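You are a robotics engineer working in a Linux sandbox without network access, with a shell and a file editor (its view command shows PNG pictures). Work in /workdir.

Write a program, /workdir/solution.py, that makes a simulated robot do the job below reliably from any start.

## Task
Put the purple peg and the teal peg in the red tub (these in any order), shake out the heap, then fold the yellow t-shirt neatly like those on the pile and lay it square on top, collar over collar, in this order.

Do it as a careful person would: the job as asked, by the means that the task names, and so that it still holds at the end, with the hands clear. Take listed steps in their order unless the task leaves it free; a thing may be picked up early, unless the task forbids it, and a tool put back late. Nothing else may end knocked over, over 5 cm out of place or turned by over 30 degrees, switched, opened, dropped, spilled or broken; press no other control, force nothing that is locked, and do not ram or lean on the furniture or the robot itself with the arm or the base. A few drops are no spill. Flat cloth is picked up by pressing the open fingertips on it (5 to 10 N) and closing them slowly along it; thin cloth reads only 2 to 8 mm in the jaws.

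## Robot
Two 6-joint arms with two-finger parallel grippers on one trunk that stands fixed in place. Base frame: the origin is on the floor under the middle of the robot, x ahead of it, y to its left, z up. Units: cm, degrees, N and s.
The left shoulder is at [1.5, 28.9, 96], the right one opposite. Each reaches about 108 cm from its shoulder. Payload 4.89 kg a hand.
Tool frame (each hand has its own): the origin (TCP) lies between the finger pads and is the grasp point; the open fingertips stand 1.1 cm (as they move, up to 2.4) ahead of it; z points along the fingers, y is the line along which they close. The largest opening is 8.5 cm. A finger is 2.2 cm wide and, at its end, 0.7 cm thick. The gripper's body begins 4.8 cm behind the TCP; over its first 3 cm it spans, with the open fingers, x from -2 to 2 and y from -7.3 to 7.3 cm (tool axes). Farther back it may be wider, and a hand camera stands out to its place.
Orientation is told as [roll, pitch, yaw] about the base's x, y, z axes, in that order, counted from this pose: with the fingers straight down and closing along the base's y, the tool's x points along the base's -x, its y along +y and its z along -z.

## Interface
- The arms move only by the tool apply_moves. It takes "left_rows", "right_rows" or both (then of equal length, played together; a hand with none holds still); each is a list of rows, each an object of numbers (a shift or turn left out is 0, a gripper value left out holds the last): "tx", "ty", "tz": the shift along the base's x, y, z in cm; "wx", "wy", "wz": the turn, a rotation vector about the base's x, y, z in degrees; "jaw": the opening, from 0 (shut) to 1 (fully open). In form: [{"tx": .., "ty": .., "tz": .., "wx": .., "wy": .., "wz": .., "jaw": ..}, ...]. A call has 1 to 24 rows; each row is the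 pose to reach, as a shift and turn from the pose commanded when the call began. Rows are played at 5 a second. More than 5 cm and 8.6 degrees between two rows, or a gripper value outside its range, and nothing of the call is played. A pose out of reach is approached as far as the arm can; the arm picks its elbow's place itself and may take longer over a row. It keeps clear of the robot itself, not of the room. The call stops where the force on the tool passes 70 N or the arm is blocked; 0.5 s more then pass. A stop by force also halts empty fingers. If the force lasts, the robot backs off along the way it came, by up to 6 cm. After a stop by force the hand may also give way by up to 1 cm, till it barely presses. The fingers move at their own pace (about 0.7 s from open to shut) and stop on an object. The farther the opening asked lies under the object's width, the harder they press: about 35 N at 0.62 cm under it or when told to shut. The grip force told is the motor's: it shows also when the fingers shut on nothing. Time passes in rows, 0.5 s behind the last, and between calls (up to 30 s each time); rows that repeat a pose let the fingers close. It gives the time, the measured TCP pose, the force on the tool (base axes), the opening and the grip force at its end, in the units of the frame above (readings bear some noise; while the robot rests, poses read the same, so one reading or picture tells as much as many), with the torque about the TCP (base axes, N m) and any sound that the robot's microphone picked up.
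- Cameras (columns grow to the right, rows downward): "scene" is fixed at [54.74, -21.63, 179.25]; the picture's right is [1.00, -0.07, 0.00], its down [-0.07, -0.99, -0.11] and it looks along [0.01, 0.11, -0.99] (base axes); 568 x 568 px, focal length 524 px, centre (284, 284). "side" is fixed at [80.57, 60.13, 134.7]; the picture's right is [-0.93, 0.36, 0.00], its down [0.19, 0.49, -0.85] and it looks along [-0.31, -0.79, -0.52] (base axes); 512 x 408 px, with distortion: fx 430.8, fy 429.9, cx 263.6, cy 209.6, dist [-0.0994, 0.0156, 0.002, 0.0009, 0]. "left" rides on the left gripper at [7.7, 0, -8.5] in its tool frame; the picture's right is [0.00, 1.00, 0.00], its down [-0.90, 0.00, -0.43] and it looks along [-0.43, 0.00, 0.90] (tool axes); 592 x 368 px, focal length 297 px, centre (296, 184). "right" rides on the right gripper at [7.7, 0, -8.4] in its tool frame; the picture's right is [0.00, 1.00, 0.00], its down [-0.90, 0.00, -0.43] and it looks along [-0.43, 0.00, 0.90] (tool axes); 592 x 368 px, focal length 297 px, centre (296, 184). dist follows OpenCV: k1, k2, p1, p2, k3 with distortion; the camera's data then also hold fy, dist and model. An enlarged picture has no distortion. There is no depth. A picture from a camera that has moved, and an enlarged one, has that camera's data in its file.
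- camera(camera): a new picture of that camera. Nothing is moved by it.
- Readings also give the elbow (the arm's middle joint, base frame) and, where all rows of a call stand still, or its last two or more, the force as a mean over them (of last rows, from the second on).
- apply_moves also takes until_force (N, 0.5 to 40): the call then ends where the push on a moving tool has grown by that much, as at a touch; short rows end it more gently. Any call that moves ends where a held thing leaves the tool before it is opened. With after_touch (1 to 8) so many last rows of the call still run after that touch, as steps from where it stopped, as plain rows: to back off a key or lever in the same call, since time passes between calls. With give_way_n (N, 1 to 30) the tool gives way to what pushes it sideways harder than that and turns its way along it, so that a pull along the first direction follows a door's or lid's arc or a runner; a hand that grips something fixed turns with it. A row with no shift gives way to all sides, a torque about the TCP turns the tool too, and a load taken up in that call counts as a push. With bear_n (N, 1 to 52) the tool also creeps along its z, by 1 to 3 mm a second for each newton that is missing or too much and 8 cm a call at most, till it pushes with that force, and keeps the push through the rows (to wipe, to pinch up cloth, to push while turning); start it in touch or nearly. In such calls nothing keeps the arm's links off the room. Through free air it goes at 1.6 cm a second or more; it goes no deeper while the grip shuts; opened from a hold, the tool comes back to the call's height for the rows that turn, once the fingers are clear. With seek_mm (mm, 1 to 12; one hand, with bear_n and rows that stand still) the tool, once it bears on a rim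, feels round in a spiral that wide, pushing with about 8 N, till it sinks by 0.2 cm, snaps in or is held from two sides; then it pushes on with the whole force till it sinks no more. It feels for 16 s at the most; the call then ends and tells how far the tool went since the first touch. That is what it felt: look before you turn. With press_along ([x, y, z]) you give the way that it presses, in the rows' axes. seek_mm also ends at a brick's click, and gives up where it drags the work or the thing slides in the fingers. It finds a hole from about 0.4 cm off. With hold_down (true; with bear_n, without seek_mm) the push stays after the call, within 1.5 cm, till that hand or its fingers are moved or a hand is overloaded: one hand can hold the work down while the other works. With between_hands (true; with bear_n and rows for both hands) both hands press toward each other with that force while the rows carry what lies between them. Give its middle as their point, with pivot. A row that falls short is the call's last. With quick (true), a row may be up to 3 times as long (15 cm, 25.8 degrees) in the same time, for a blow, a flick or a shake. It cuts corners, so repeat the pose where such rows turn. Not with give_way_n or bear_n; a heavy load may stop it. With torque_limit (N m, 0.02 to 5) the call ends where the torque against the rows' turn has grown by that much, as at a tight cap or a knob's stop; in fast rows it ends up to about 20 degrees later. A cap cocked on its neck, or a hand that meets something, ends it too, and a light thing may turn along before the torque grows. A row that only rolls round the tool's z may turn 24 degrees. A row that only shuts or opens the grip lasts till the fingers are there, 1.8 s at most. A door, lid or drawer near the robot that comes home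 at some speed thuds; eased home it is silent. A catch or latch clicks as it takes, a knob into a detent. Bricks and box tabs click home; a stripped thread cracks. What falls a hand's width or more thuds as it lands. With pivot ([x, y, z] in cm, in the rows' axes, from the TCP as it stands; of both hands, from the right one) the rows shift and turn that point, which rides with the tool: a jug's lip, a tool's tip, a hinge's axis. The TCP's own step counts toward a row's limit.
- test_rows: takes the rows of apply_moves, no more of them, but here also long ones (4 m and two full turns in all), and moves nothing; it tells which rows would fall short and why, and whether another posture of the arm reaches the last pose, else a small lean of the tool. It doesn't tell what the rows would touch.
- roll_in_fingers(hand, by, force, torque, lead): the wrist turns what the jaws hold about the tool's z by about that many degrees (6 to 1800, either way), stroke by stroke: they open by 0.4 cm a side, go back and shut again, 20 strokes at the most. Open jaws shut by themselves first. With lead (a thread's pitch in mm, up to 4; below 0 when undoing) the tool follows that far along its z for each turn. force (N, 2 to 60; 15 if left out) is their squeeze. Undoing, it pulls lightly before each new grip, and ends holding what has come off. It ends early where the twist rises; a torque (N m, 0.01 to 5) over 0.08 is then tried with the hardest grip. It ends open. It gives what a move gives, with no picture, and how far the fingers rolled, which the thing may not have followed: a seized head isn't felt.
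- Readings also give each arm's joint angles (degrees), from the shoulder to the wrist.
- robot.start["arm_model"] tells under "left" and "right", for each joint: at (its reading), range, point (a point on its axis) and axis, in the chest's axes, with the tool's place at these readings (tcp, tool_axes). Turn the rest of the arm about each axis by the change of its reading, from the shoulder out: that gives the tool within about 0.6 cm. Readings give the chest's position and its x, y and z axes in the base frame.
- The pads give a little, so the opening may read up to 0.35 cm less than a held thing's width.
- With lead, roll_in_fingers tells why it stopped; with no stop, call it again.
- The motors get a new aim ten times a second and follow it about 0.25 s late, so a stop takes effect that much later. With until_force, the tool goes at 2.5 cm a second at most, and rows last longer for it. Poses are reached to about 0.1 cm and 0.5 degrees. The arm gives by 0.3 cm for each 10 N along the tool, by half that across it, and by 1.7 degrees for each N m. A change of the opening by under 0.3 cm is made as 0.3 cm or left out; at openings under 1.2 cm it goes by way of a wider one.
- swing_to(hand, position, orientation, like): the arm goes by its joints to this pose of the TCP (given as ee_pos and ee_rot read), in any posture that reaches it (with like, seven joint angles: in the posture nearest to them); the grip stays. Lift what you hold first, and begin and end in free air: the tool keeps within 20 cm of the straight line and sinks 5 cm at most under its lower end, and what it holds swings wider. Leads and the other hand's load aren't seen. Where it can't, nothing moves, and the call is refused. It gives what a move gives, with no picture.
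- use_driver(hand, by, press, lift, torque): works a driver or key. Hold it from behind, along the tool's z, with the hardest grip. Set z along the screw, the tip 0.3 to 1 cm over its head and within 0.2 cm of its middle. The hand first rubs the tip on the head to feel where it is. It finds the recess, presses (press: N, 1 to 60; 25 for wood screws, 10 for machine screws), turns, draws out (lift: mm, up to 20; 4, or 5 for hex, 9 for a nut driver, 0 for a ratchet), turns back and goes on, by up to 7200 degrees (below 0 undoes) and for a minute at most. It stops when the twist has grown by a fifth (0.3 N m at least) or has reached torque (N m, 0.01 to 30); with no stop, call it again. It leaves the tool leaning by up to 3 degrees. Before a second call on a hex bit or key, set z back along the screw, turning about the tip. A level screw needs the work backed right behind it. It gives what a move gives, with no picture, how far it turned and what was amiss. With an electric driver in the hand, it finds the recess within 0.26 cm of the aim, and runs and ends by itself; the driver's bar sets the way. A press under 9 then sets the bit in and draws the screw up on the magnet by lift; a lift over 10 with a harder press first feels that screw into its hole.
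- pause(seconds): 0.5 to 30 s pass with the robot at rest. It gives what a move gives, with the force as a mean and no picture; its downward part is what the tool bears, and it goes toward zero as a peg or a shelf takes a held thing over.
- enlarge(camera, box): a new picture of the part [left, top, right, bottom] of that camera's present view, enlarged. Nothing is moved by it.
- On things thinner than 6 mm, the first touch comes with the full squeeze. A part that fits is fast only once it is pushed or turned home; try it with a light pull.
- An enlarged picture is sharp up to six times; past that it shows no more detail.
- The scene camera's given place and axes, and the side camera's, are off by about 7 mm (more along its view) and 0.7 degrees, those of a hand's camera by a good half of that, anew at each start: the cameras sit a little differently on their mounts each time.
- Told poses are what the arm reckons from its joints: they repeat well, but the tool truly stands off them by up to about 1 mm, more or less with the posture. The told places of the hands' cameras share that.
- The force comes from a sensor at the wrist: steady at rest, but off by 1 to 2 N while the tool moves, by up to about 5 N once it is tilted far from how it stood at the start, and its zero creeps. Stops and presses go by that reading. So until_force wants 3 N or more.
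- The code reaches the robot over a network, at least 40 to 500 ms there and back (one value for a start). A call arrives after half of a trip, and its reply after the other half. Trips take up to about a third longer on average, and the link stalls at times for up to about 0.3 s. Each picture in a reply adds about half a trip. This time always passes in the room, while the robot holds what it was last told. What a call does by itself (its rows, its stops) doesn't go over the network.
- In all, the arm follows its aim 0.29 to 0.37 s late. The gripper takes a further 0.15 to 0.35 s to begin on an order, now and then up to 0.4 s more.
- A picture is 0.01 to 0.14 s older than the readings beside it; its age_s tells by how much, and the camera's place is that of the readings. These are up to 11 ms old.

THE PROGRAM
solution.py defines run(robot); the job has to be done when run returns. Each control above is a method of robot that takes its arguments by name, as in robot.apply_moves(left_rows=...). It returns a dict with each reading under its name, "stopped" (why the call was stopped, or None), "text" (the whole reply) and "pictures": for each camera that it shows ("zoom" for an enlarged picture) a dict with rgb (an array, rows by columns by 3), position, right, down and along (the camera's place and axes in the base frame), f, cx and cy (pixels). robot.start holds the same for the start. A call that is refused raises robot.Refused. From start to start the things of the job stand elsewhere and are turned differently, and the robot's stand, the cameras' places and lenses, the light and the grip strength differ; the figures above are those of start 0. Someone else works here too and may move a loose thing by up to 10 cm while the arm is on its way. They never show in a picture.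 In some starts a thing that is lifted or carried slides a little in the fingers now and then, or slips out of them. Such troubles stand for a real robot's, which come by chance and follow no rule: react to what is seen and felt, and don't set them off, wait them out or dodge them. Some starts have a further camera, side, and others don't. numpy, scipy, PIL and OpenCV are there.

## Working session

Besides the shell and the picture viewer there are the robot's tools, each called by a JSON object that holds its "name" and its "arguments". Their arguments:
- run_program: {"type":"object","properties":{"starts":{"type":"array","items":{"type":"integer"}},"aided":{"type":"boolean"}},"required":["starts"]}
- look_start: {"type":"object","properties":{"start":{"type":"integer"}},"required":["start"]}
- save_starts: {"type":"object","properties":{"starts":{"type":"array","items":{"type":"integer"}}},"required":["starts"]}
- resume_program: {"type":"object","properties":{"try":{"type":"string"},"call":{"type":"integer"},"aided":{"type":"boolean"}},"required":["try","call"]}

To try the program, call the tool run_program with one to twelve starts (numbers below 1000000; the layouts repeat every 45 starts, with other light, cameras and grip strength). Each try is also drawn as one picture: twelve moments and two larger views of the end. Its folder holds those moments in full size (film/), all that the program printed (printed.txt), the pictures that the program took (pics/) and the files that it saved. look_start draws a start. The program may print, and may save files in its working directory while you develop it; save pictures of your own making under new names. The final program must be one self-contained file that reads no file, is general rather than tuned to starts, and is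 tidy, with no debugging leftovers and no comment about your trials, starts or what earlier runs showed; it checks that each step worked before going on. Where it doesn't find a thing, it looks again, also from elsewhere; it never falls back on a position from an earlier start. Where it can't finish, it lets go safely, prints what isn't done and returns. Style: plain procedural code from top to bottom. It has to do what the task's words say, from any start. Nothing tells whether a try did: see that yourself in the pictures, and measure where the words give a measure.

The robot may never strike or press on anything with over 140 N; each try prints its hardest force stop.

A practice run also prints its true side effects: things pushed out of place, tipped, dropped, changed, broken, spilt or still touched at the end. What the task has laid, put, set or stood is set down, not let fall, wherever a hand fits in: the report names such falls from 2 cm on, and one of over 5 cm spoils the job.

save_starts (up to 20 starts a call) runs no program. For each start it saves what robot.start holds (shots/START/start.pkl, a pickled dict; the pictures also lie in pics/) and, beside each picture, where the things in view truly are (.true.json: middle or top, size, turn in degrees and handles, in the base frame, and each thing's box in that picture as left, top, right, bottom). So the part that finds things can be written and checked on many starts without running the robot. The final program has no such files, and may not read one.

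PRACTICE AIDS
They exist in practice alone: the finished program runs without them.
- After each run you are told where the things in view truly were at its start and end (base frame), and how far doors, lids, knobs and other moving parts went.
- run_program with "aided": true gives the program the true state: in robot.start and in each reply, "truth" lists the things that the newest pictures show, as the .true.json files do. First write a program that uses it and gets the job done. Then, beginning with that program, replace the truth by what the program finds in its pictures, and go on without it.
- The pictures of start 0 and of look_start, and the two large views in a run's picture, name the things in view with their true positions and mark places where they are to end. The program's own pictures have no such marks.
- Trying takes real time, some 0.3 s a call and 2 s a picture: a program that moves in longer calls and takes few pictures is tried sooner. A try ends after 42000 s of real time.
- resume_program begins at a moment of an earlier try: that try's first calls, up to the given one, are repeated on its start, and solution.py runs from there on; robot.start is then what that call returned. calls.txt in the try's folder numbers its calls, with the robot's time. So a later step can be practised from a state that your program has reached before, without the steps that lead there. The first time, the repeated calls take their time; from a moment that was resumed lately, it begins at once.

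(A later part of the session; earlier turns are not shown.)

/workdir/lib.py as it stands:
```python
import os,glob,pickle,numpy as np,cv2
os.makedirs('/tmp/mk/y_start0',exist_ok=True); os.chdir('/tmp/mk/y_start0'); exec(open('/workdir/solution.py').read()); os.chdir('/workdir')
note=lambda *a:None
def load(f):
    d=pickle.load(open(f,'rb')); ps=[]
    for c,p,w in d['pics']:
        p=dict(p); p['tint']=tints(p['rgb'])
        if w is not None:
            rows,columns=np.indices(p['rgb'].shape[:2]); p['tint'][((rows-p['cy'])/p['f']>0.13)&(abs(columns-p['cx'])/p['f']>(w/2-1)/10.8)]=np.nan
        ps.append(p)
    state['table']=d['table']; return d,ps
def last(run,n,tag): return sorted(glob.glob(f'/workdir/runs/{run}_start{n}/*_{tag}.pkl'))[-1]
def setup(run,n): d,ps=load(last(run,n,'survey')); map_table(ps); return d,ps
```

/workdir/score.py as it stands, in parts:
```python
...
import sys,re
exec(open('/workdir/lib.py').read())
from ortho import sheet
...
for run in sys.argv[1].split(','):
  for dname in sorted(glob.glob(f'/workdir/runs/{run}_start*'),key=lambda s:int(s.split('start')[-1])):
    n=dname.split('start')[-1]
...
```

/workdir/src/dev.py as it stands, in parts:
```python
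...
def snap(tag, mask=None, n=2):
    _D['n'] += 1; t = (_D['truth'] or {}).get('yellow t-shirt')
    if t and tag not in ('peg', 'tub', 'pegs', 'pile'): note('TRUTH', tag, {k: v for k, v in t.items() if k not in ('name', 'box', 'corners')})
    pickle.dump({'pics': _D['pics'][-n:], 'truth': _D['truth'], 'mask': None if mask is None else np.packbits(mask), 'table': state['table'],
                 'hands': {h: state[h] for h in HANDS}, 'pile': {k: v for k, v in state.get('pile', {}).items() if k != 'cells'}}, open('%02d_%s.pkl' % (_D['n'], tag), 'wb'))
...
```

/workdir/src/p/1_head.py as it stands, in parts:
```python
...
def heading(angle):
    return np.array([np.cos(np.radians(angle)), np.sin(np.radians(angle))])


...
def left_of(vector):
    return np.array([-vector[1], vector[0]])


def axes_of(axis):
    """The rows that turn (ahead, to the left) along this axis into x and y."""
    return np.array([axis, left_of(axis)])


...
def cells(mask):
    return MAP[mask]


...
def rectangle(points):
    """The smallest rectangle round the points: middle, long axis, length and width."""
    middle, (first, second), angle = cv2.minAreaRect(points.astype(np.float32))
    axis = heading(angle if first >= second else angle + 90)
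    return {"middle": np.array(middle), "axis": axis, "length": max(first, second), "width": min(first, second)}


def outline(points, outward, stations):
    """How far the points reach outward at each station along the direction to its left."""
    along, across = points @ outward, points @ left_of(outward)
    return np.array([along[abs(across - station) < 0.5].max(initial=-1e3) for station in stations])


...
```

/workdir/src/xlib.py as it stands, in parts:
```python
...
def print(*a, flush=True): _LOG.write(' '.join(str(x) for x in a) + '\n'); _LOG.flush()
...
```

View /workdir/pics/m.png

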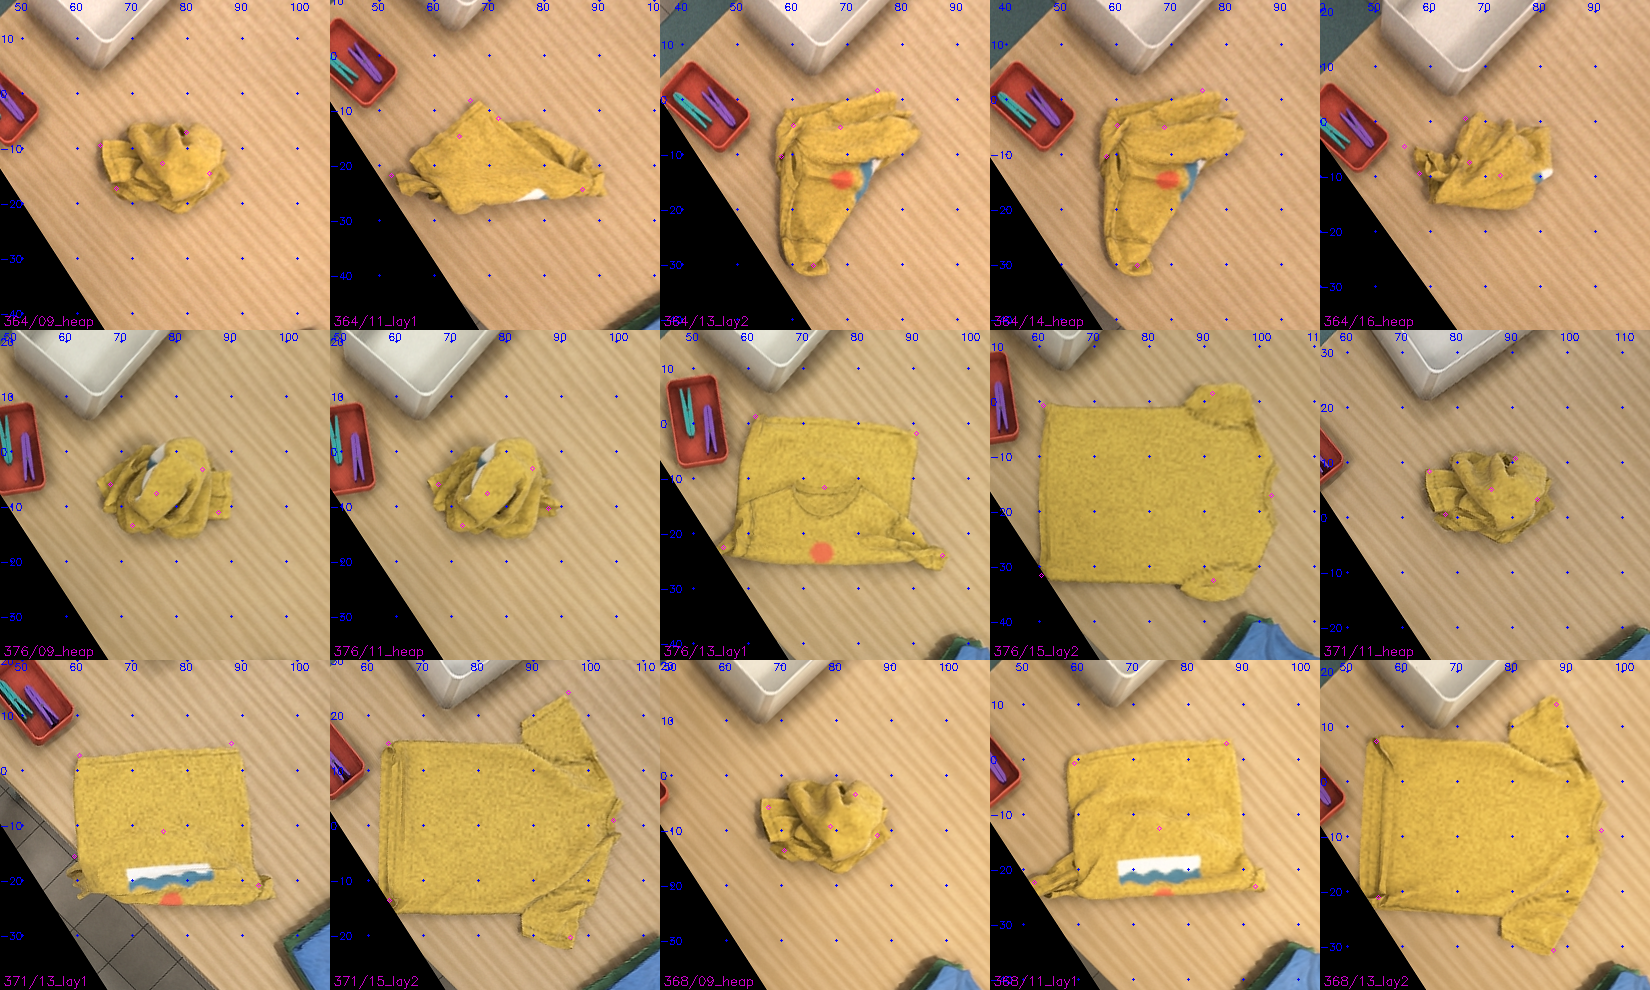

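```bash
cd /workdir; grep -n -B12 -A12 "MISSED" runs/018_start389/log.txt | cut -c1-300; grep -E "^(site|frame|strip|bundle|excess)" runs/018_start389/log.txt | cut -c1-200; cat > /tmp/l1.py <<'E'
import re,glob,sys,pickle,numpy as np
def arr(s): return np.array([float(x) for x in s.split()])
R=[]
for dn in sorted(glob.glob('/workdir/runs/01*_start*')):
    t=open(dn+'/log.txt').read(); H=re.findall(r'\nhem \[\[(.*?)\] \[(.*?)\]\]',t)
    for f,h in zip(sorted(glob.glob(dn+'/*_lay1.pkl')),H):
        d=pickle.load(open(f,'rb')); R.append((np.unpackbits(d['mask']).sum()/16,np.linalg.norm(arr(h[0])-arr(h[1])).round(1),f[14:]))
R.sort(); print(R[:6],R[-3:]); R.sort(key=lambda r:r[1]); print(R[:6],R[-3:])
E
python3 /tmp/l1.py; grep -h "^excess" runs/018*/log.txt | tr '\n' ';'; python3 /tmp/wid.py 018
```

```text
77-TRUTH lay2 {centre:[89.5 -11.3 74.6] top_z:77.8 own_corners:[[69.7 -29.6 75.1] [67 1 74.8] [97 6 74.1] [100.8 -27.8 75.1]] lies_open:0.91 neck:[108.7 -8.2 74.2]}
78-widths [31.4 31.6 31.8 31.8 31.8 31.7 31.8]
79-side left {left:[99.3  9.3] right:[67.7  1.4]} [66.6 -7.6] <102.2>
80-  . travel<pinch n14  clk 145.3 real 2243 | [99.9  8.8 76.7 12.  23.6  5.2] F[-0.7 -1.3 -0.1] w4.20 | [67.9  0.8 76.1 12.2 -0.2 -0.1] F[-0.4 -0.2  2. ] w4.24  
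81-  . pinch<pinch_edge n3 {until_force:28} clk 146.9 real 2283 | [99.9  8.8 74.5 12.1 23.8  5.1] F[-1.5 -0.5  4.3] w4.20 | [67.9  0.7 74.  12.1 -0.  -0.3] F[-0.4 -0.2  5.1] w4.24  
82-  . pinch<pinch_edge n5  clk 153.8 real 2567 | [100.1   7.3  74.6  12.2  23.6   5. ] F[-1.  -1.   3.6] w0.40 | [68.2 -0.6 74.2 12.1 -0.1 -0.1] F[-0.6 -1.3  5.6] w0.36  
83-  TIGHT carry_over<fold_side overlap 0 strain [0.536 0] [100.3  -5.3  75.7  12.2  32.5 -18.3   0. ] [ 70.8 -12.8  75.5  12.2  -2.5  11.7   0. ]
84-  . carry_over<fold_side n10  clk 156.5 real 2676 | [100.3  -5.2  75.8  12.1  32.4 -18. ] F[-0.6 -0.1  0.5] w0.40 | [ 70.8 -12.9  75.6  12.3  -2.7  11.6] F[-1.2 -0.5  1.9] w0.36  
85-  . release<carry_over n1  clk 157.8 real 2729 | [100.3  -5.2  75.8  12.1  32.4 -18. ] F[-0.2 -0.6  0.2] w3.00 | [ 70.8 -12.9  75.6  12.3  -2.7  11.6] F[-1.1 -0.5  1.5] w2.96  
86-  TIGHT release<carry_over overlap 0 strain [3.554 0] [101.   -8.2  76.   12.2  47.5 -18.3   3. ] [ 71.4 -15.7  75.8  12.2  -2.5  11.7   3. ]
87-  TIGHT release<carry_over overlap 0 strain [0.7942 0] [101.1  -9.1  80.7  12.2  47.5 -18.3   3. ] [ 71.6 -16.6  80.5  12.2  -2.5  11.7   3. ]
88-  . release<carry_over n4  clk 159 real 2773 | [101.4  -7.3  78.3  12.1  44.2 -18.7] F[-1.3  0.4 -0.4] w3.00 | [ 71.3 -15.1  75.8  12.2  -2.8  11.6] F[-1.6 -0.7  0.9] w2.96 stopped in row 4 (left hand): the arm was blocked (forearm on something outside); the commanded pose is now the measured one
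89:MISSED stopped in row 4 (left hand): the arm was blocked (forearm on something outside); the commanded pose is now the measured one
90-  . let_go<fold_side n3  clk 160.3 real 2793 | [101.2  -7.4  88.5  12.2  43.7 -18.5] F[-0.9  0.3  0. ] w3.00 | [ 71.3 -15.   89.   12.2  -2.7  11.6] F[-0.3 -0.4  0.9] w2.96  [the left forearm leant on something, up to 15 N hardest press of base, trunk or arm so far: 56 N stops so far: 1]
91-  . travel<look n11  clk 163.7 real 2803 | [ 70.5  -0.4 122.4 -33.    9.9  -6.3] F[-0.8 -0.8  0.7] w8.53 | [ 73.4 -21.4 122.4  32.8   7.7   5.1] F[-0.3 -1.1  1.5] w8.53  [hardest press of base, trunk or arm so far: 56 N stops so far: 1]
92-TRUTH side {centre:[89.7 -13.9 74.8] top_z:78 own_corners:[[69.6 -29.5 75.2] [70.4 -13.8 76] [97.7 -4.4 76.4] [100.7 -27.9 75]] lies_open:0.7 neck:[108.6 -8.2 74.2]}
93-side left {} [66.6 -7.6] <102.2>
94-excess 0.3472 0.06528
95-side right {left:[ 72.1 -28.9] right:[101.1 -30.3]} [ 68.5 -21.2] <-81.9>
96-  . travel<pinch n13  clk 167.4 real 2824 | [ 72.3 -28.4  76.1  -1.7  19.8  -0.6] F[-0.6 -0.6  0.4] w4.24 | [101.4 -29.6  76.4   7.9  15.9   2.4] F[0.7 0.1 0.9] w4.24  [hardest press of base, trunk or arm so far: 56 N stops so far: 1]
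97-  . pinch<pinch_edge n3 {until_force:28} clk 169 real 2875 | [ 72.3 -28.4  74.4  -1.7  20.   -0.4] F[-2.  -0.6 10.8] w4.32 | [101.4 -29.6  74.4   7.9  16.1   2.5] F[-0.5 -0.4  5.3] w4.28  [hardest press of base, trunk or arm so far: 56 N stops so far: 1]
98-  . pinch<pinch_edge n5  clk 175.9 real 3204 | [ 72.1 -27.   74.6  -1.5  19.8  -0.5] F[-0.4  0.2  9.8] w0.40 | [101.2 -28.2  74.6   7.9  16.1   2.4] F[-0.9 -0.6  4. ] w0.36  [hardest press of base, trunk or arm so far: 56 N stops so far: 1]
99-  . carry_over<fold_side n14  clk 180.3 real 3397 | [ 70.4 -15.3  75.2  -1.9  11.3 -11.7] F[-0.4 -0.6  2.7] w0.28 | [98.1 -6.6 76.2  8.1 21.7 -1.7] F[-0.4 -0.5  1.3] w0.32  [hardest press of base, trunk or arm so far: 56 N stops so far: 1]
100-  . release<carry_over n1  clk 182.7 real 3495 | [ 70.3 -15.3  75.2  -1.9  11.3 -11.7] F[-0.2 -0.4  1.4] w2.96 | [98.1 -6.5 76.2  8.1 21.7 -1.7] F[0.6 0.  0.2] w3.04  [hardest press of base, trunk or arm so far: 56 N stops so far: 1]
101-  . release<carry_over n4  clk 184.2 real 3547 | [ 69.9 -11.4  80.1  -1.7  16.6 -11.8] F[-0.9 -0.5 -0.1] w3.00 | [97.5 -2.7 81.2  8.1 21.9  2.9] F[0.1 0.2 0.1] w3.04  [hardest press of base, trunk or arm so far: 56 N stops so far: 1]
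site 2.448 [ 79. -21.] 90
site 2.541 [ 67. -14.] 8
frame {origin:[ 67.6 -14.5] axis:<8.1> width:31.72 length:41.52 middle:[ 88.2 -11.6] sides:[19.42 20.6] area:1366}
excess 0.3472 0.06528
excess 0.1117 -0.1814
strip {origin:[ 66.2 -12.6] axis:<5.1> width:14.91 length:42.47 middle:[ 87.4 -10.7] sides:[8.592 7.679] area:633.3}
bundle {origin:[ 77.6 -11.8] axis:<2.4> width:15.66 length:21.16 middle:[ 88.2 -11.4] sides:[8.015 8.044] area:331.4}
site 3.5 [ 85. -21.] 125
bundle {origin:[ 85.8 -22. ] axis:<122.5> width:16.83 length:22.84 middle:[ 79.6 -12.4] sides:[8.713 8.755] area:374.2}
[(np.float64(472.0625), np.float64(23.2), '018_start364/11_lay1.pkl'), (np.float64(581.4375), np.float64(20.7), '013_start145/14_lay1.pkl'), (np.float64(710.0), np.float64(25.2), '013_start136/11_lay1.pkl'), (np.float64(729.625), np.float64(26.6), '015_start230/11_lay1.pkl'), (np.float64(741.5), np.float64(25.8), '014_start189/10_lay1.pkl'), (np.float64(747.75), np.float64(27.5), '014_start190/13_lay1.pkl')] [(np.float64(916.5), np.float64(29.6), '015_start239/20_lay1.pkl'), (np.float64(936.5625), np.float64(28.4), '018_start369/10_lay1.pkl'), (np.float64(967.0), np.float64(30.1), '015_start229/18_lay1.pkl')]
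[(np.float64(581.4375), np.float64(20.7), '013_start145/14_lay1.pkl'), (np.float64(472.0625), np.float64(23.2), '018_start364/11_lay1.pkl'), (np.float64(710.0), np.float64(25.2), '013_start136/11_lay1.pkl'), (np.float64(741.5), np.float64(25.8), '014_start189/10_lay1.pkl'), (np.float64(885.25), np.float64(26.0), '014_start199/11_lay1.pkl'), (np.float64(774.75), np.float64(26.5), '017_start27/11_lay1.pkl')] [(np.float64(967.0), np.float64(30.1), '015_start229/18_lay1.pkl'), (np.float64(876.5625), np.float64(30.4), '017_start29/10_lay1.pkl'), (np.float64(849.1875), np.float64(30.7), '015_start239/15_lay1.pkl')]
excess 0.4202 -1.106;excess 0.25 0.2488;excess -0.3 -0.198;excess 0.01251 0.153;excess -0.3 -0.9435;excess -0.03317 0.5641;excess -0.3 -1.2;excess 0.07282 1.096;excess -0.3 -0.4719;excess -0.009871 0.8236;excess 0.3232 -1.2;excess 0.4764 -0.1538;excess -0.3 -0.4395;excess -0.06008 0.4414;excess -0.3 -0.7286;excess -0.3 1.194;excess 0.1905 0.4063;excess -0.03392 0.3323;excess -0.08079 -1.2;excess 0.4233 1.2;excess 0.3472 0.06528;excess 0.1117 -0.1814;018_start363 pile 16.3 frame 31.8 x 41.1 [18.85 19.7 ] folds 2 strip 14.6 [7.52 8.28] b1 15.5 20.9 b2 16.6 23.0 17.2 laid (16.78, np.float64(17.9))
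018_start368 pile 17.5 frame 31.2 x 43.3 [24.38 21.97] folds 2 strip 14.8 [8.76 8.6 ] b1 16.9 21.1 b2 17.2 23.4 18.1 laid (17.05, np.float64(18.8))
018_start369 pile 17.4 frame 30.9 x 43.7 [23.91 22.43] folds 2 strip 14.2 [8.43 8.55] b1 17.0 21.9 b2 17.7 21.3 18.6 laid (18.41, np.float64(19.7))
018_start371 pile 17.1 frame 31.2 x 42.9 [24.   21.49] folds 2 strip 15.2 [8.62 8.79] b1 17.1 21.6 b2 17.9 23.8 19.6 laid (18.46, np.float64(20.3))
018_start373 pile 17.5 frame 31.0 x 42.0 [22.9  21.42] folds 2 strip 15.7 [8.54 9.33] b1 17.6 21.2 b2 18.8 22.8 20.3 laid (18.62, np.float64(20.1))
018_start376 pile 17.4 frame 32.0 x 43.0 [20.28 19.51] folds 2 strip 15.5 [8.05 9.07] b1 16.0 21.5 b2 16.6 23.9 17.3 laid (17.13, np.float64(19.0))
018_start377 pile 17.1 frame 30.8 x 43.1 [24.28 22.23] folds 2 strip 14.4 [8.38 8.78] b1 16.7 20.5 b2 17.0 22.7 17.9 laid (16.69, np.float64(19.0))
018_start380 pile 17.6 frame 31.0 x 42.0 [24.52 23.23] folds 2 strip 16.1 [9.16 8.63] b1 17.7 20.6 b2 17.8 22.3 18.6 laid (18.16, np.float64(19.4))
018_start385 pile 17.2 frame 31.0 x 44.0 [21.44 22.56] folds 2 strip 14.6 [8.1  8.41] b1 17.2 21.3 b2 17.3 22.4 18.1 laid (17.25, np.float64(18.7))
018_start386 pile 16.8 frame 31.6 x 42.1 [21.87 19.35] folds 2 strip 15.6 [8.51 8.79] b1 16.9 20.6 b2 17.8 21.9 18.6 laid (17.94, np.float64(18.8))
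018_start389 pile 16.9 frame 31.7 x 41.5 [19.42 20.6 ] folds 2 strip 14.9 [8.59 7.68] b1 15.7 21.2 b2 16.8 22.8 17.5 laid (16.95, np.float64(17.5))
strip sides sd 0.60 [17.05  0.26] res 0.45
strip sides sd 0.60 [17.05  1.18  0.53] res 0.41
b1 sd 0.70 [16.76  0.37] res 0.40
b1 sd 0.70 [16.76 -0.41  0.27] res 0.40
b2 sd 0.64 [17.4   0.21] res 0.55
b2 sd 0.64 [17.4  -0.89  0.01] res 0.52
b2 sides sd 0.92 [18.33  0.31] res 0.79
b2 sides sd 0.92 [18.33 -1.05  0.07] res 0.77
laid sides sd 0.80 [19.02  0.34] res 0.61
laid sides sd 0.80 [19.02  0.08  0.35] res 0.61
[31.29 42.6  21.83  2.   15.06 17.05 16.76 17.4  18.33 19.02 21.14 22.75 42.9 ]
len sd 0.43 [21.14  0.15  0.23] res 0.36
len sd 0.75 [22.75  0.19 -0.62] res 0.70
```

```bash
cd /workdir; cat > /tmp/neck.py <<'E'
import re,sys
exec(open('/workdir/lib.py').read())
np.set_printoptions(precision=1,suppress=True,linewidth=220)
def arr(s): return np.array([float(x) for x in s.split()])
def M(f):
    d=pickle.load(open(f,'rb')); return np.unpackbits(d['mask'])[:480*600].reshape(480,600)>0, d
def off(f,ax,sts):
    m,d=M(f); t=d['truth']['yellow t-shirt']; nk=np.array(t['neck'][:2]); P=cells(m); top=(P@ax).max(); P=P-nk; top-=nk@ax
    l=np.median(outline(P,left_of(ax),-(top-np.array(sts)))); r=np.median(outline(P,-left_of(ax),(top-np.array(sts))))
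    return (r-l)/2
A={}
for run in sys.argv[1].split(','):
  R=[]
  for dn in sorted(glob.glob(f'/workdir/runs/{run}_start*')):
    t=open(dn+'/log.txt').read().split('TRUTH laid')[0].replace('[ ','[').replace(' ]',']')
    g=lambda k:[(float(a),float(b),arr(c),arr(o),heading(float(x))) for o,x,a,b,c in re.findall(r'\n'+k+r' \{origin:\[(.*?)\] axis:<(\S+)> width:(\S+) length:(\S+) middle:\[.*?\] sides:\[(.*?)\]',t)]
    F,S,B,Ld=g('frame'),g('strip'),g('bundle'),g('laid')
    fs=lambda tag:sorted(glob.glob(dn+f'/*_{tag}.pkl'))
    if not(F and S and len(B)>1 and Ld): continue
    m,d=M(fs('lay2')[-1]); nk=np.array(d['truth']['yellow t-shirt']['neck'][:2]); o,ax=F[-1][3:]; P=(cells(m)-o)@axes_of(ax).T
    n0=left_of(ax)@(nk-o)
    top=P[P[:,0]>P[:,0].max()-3.5]; up=P[P[:,0]>0.6*F[-1][1]]
    mid=np.median(outline(cells(m)-o,left_of(ax),-np.arange(21,24.))-outline(cells(m)-o,-left_of(ax),np.arange(21,24.)))/2
    n1=[left_of(ax)@(np.array(M(f)[1]['truth']['yellow t-shirt']['neck'][:2])-o) for f in fs('side')]
    s=off(fs('side')[-1],S[0][4],[6,8,10,12]); b1=off(fs('bundle')[0],B[0][4],[5,7,9,11]); b2=-off(fs('bundle')[1],B[1][4],[5,7,9,11]); la=-off(fs('laid')[0],Ld[0][4],[5,7,9,11])
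    # neck in the frame of the smallest rectangle
    m2,d2=M(fs('laid')[0]); r=rectangle(cells(m2)); a=r['axis']*np.sign(r['axis']@Ld[0][4]); a=a if a@Ld[0][4]>.7 else left_of(a)*np.sign(left_of(a)@Ld[0][4]); rr=-left_of(a)@(np.array(d2['truth']['yellow t-shirt']['neck'][:2])-r['middle'])
    row=[n0,top[:,1].mean(),up[:,1].mean(),mid,(F[-1][2][0]-F[-1][2][1])/2,n1[0],n1[-1],s,b1,b2,la,rr]; R.append(row); print(dn[-12:],np.array(row))
  R=np.array(R); print(run,'mean',R.mean(0),'\n    sd  ',R.std(0)); A[run]=R-R.mean(0)
R=np.vstack(list(A.values())); np.set_printoptions(precision=2); print(np.corrcoef(R.T)[[0,7,10,11]])
E
python3 /tmp/neck.py 016,017,018
```

```text
016_start270 [-0.1  0.3  0.3 -0.1  0.9 -0.1 -0.1 -2.  -2.  -1.4  0.2  0.1]Traceback (most recent call last):
  File "/tmp/neck.py", line 20, in <module>
    m,d=M(fs('lay2')[-1]); nk=np.array(d['truth']['yellow t-shirt']['neck'][:2]); o,ax=F[-1][3:]; P=(cells(m)-o)@axes_of(ax).T
          ~~~~~~~~~~^^^^
IndexError: list index out of range
```

```bash
cd /workdir; sed -i "s/if not(F and S and len(B)>1 and Ld): continue/if not(F and S and len(B)>1 and Ld and fs('lay2') and fs('side')): continue/" /tmp/neck.py; echo "cols: neck0 top upper mid sleeves | neck after side1, side2 | off strip b1 b2 laid rect"; python3 /tmp/neck.py 017,018
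```

```text
cols: neck0 top upper mid sleeves | neck after side1, side2 | off strip b1 b2 laid rect
/017_start26 [-0.4 -0.1 -0.  -0.2  0.  -0.3 -0.3 -1.5 -1.3 -0.3 -0.3 -0.2]
/017_start27 [ 1.7  0.6  0.1 -0.1  0.5  1.9  1.8  0.6  0.7  1.5  2.6  1.5]
/017_start28 [-0.2  0.   0.1  0.1  0.4 -0.2 -0.2 -1.7 -1.6 -2.  -1.2 -0.7]
/017_start29 [ 0.3  0.1  0.3 -0.1  1.   1.   0.9 -0.7 -0.7 -0.5 -1.2 -1.8]
017_start315 [-0.3 -0.1  0.  -0.1  0.  -0.2 -0.4 -1.5 -1.4 -0.8  0.8  0.1]
017_start318 [ 0.2  0.4  0.2 -0.   0.3 -0.9 -0.9 -1.5 -1.2  0.1 -0.8 -0.8]
017_start319 [-0.1  0.2  0.1 -0.1  0.3  0.2 -0.  -1.2 -1.  -2.  -1.3 -1.1]
017_start323 [-0.3  0.1  0.7  0.3  0.9 -0.  -0.1 -1.4 -1.  -1.   0.7 -0. ]
017_start326 [1.3 1.4 0.7 0.1 0.9 1.3 1.2 0.2 0.6 0.8 1.3 1.6]
017_start329 [ 0.7 -0.6  0.1 -0.1  1.3  0.8  0.8  0.1  0.4  1.7  2.2  1.6]
017_start335 [ 0.5  0.3 -0.2 -0.3  0.2  0.7  0.5 -1.  -0.9 -1.4  0.6  0.8]
017_start337 [-1.8  2.3  0.9 -0.2  1.3 -1.8 -1.8 -4.1 -3.8 -3.5 -2.8 -3. ]
017 mean [ 0.1  0.4  0.2 -0.1  0.6  0.2  0.1 -1.1 -0.9 -0.6  0.  -0.2] 
    sd   [0.9 0.7 0.3 0.2 0.4 1.  0.9 1.2 1.2 1.5 1.5 1.4]
018_start363 [ 0.6  0.1 -0.1 -0.2 -0.4  0.6  0.5  0.4  0.4  1.   1.9  1.4]
018_start368 [ 1.1  0.3  0.5  0.   1.2  1.1  1.   0.1 -0.1  0.8  1.8  1.5]
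018_start369 [ 0.4  1.4  0.3 -0.1  0.7  1.3  1.3  0.5  0.7  1.   2.4  2.3]
018_start371 [1.1 1.8 1.  0.1 1.3 1.4 1.3 1.7 2.  2.3 1.9 1.4]
018_start373 [ 0.2  1.1  0.6  0.2  0.7  0.4  0.3 -0.2  0.3  1.5  2.1  1.7]
018_start376 [ 0.2 -0.1  0.3  0.   0.4 -0.1 -0.2 -0.1  0.1  0.9  2.2  1.6]
018_start377 [ 0.7  0.3  0.5  0.1  1.   0.7  0.6 -0.3 -0.   0.3  2.3  2.1]
018_start380 [1.3 0.3 0.3 0.  0.6 1.3 1.  1.1 1.1 1.  1.5 1.4]
018_start385 [ 0.9  2.  -0.5 -0.  -0.6  0.9  0.8 -1.  -1.1 -1.  -0.4 -0.6]
018_start386 [ 1.2 -0.1  0.4 -0.   1.3  1.2  1.1  1.6  1.4  1.9  2.6  2.5]
018_start389 [ 0.4 -0.4 -0.4 -0.1 -0.6  0.5  0.5 -0.2 -0.5  0.4  1.4  0.8]
018 mean [ 0.7  0.6  0.3 -0.   0.5  0.9  0.7  0.3  0.4  0.9  1.8  1.4] 
    sd   [0.4 0.8 0.4 0.1 0.7 0.4 0.4 0.8 0.8 0.8 0.8 0.8]
[[ 1.   -0.14 -0.15  0.04  0.07  0.89  0.88  0.85  0.81  0.69  0.61  0.63]
 [ 0.85 -0.29  0.05  0.06  0.25  0.85  0.85  1.    0.98  0.86  0.75  0.76]
 [ 0.61 -0.39  0.07  0.08  0.23  0.61  0.61  0.75  0.78  0.82  1.    0.95]
 [ 0.63 -0.37  0.05  0.08  0.21  0.61  0.61  0.76  0.78  0.77  0.95  1.  ]]
```

```bash
cd /workdir; ls; ls bak runs src src/p; wc -l src/p/*; cp -r src/p bak/p_018; cat build.sh
```

```text
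bak
build.sh
chain.py
col.py
fit2.py
fitcol.py
layouts.pkl
lib.py
mk.sh
mock.py
mock0.py
mockall.sh
mont.py
ortho.py
pics
runs
score.py
shots
solution.py
src
start0
sub.py
tab.py
view.py
bak:
p_014
p_015
p_016
p_017

runs:
013_start135
013_start136
013_start137
013_start138
013_start139
013_start141
013_start142
013_start144
013_start145
013_start146
013_start149
013_start152
014_start180
014_start183
014_start184
014_start185
014_start188
014_start189
014_start190
014_start192
014_start193
014_start195
014_start198
014_start199
015_start20
015_start21
015_start22
015_start229
015_start23
015_start230
015_start233
015_start236
015_start238
015_start239
015_start24
015_start25
016_start270
016_start273
016_start274
016_start278
016_start280
016_start281
016_start283
016_start284
016_start290
016_start292
016_start294
016_start295
017_start26
017_start27
017_start28
017_start29
017_start315
017_start318
017_start319
017_start323
017_start326
017_start329
017_start335
017_start337
018_start363
018_start364
018_start368
018_start369
018_start371
018_start373
018_start376
018_start377
018_start380
018_start385
018_start386
018_start389

src:
dev.py
e1.py
e2.py
e3.py
e4.py
p
v11.py
v12.py
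v13.py
v14.py
v15.py
v16.py
v17.py
v18.py
v8.py
xlib.py

src/p:
1_head.py
2_arm.py
3_see.py
4_pegs.py
5_cloth.py
  171 src/p/1_head.py
  248 src/p/2_arm.py
  272 src/p/3_see.py
  116 src/p/4_pegs.py
  572 src/p/5_cloth.py
 1379 total
#!/bin/bash
# build.sh dev [variants.py] | final
cd /workdir
if [ "$1" = final ]; then cat src/p/*.py | grep -v '#dev$' > solution.py
else (cat src/p/*.py src/dev.py; if [ -n "$2" ]; then cat "$2"; else echo 'VARIANTS = {}'; fi) > solution.py; fi
python3 -c "import ast;ast.parse(open('/workdir/solution.py').read())"; wc -l solution.py
```

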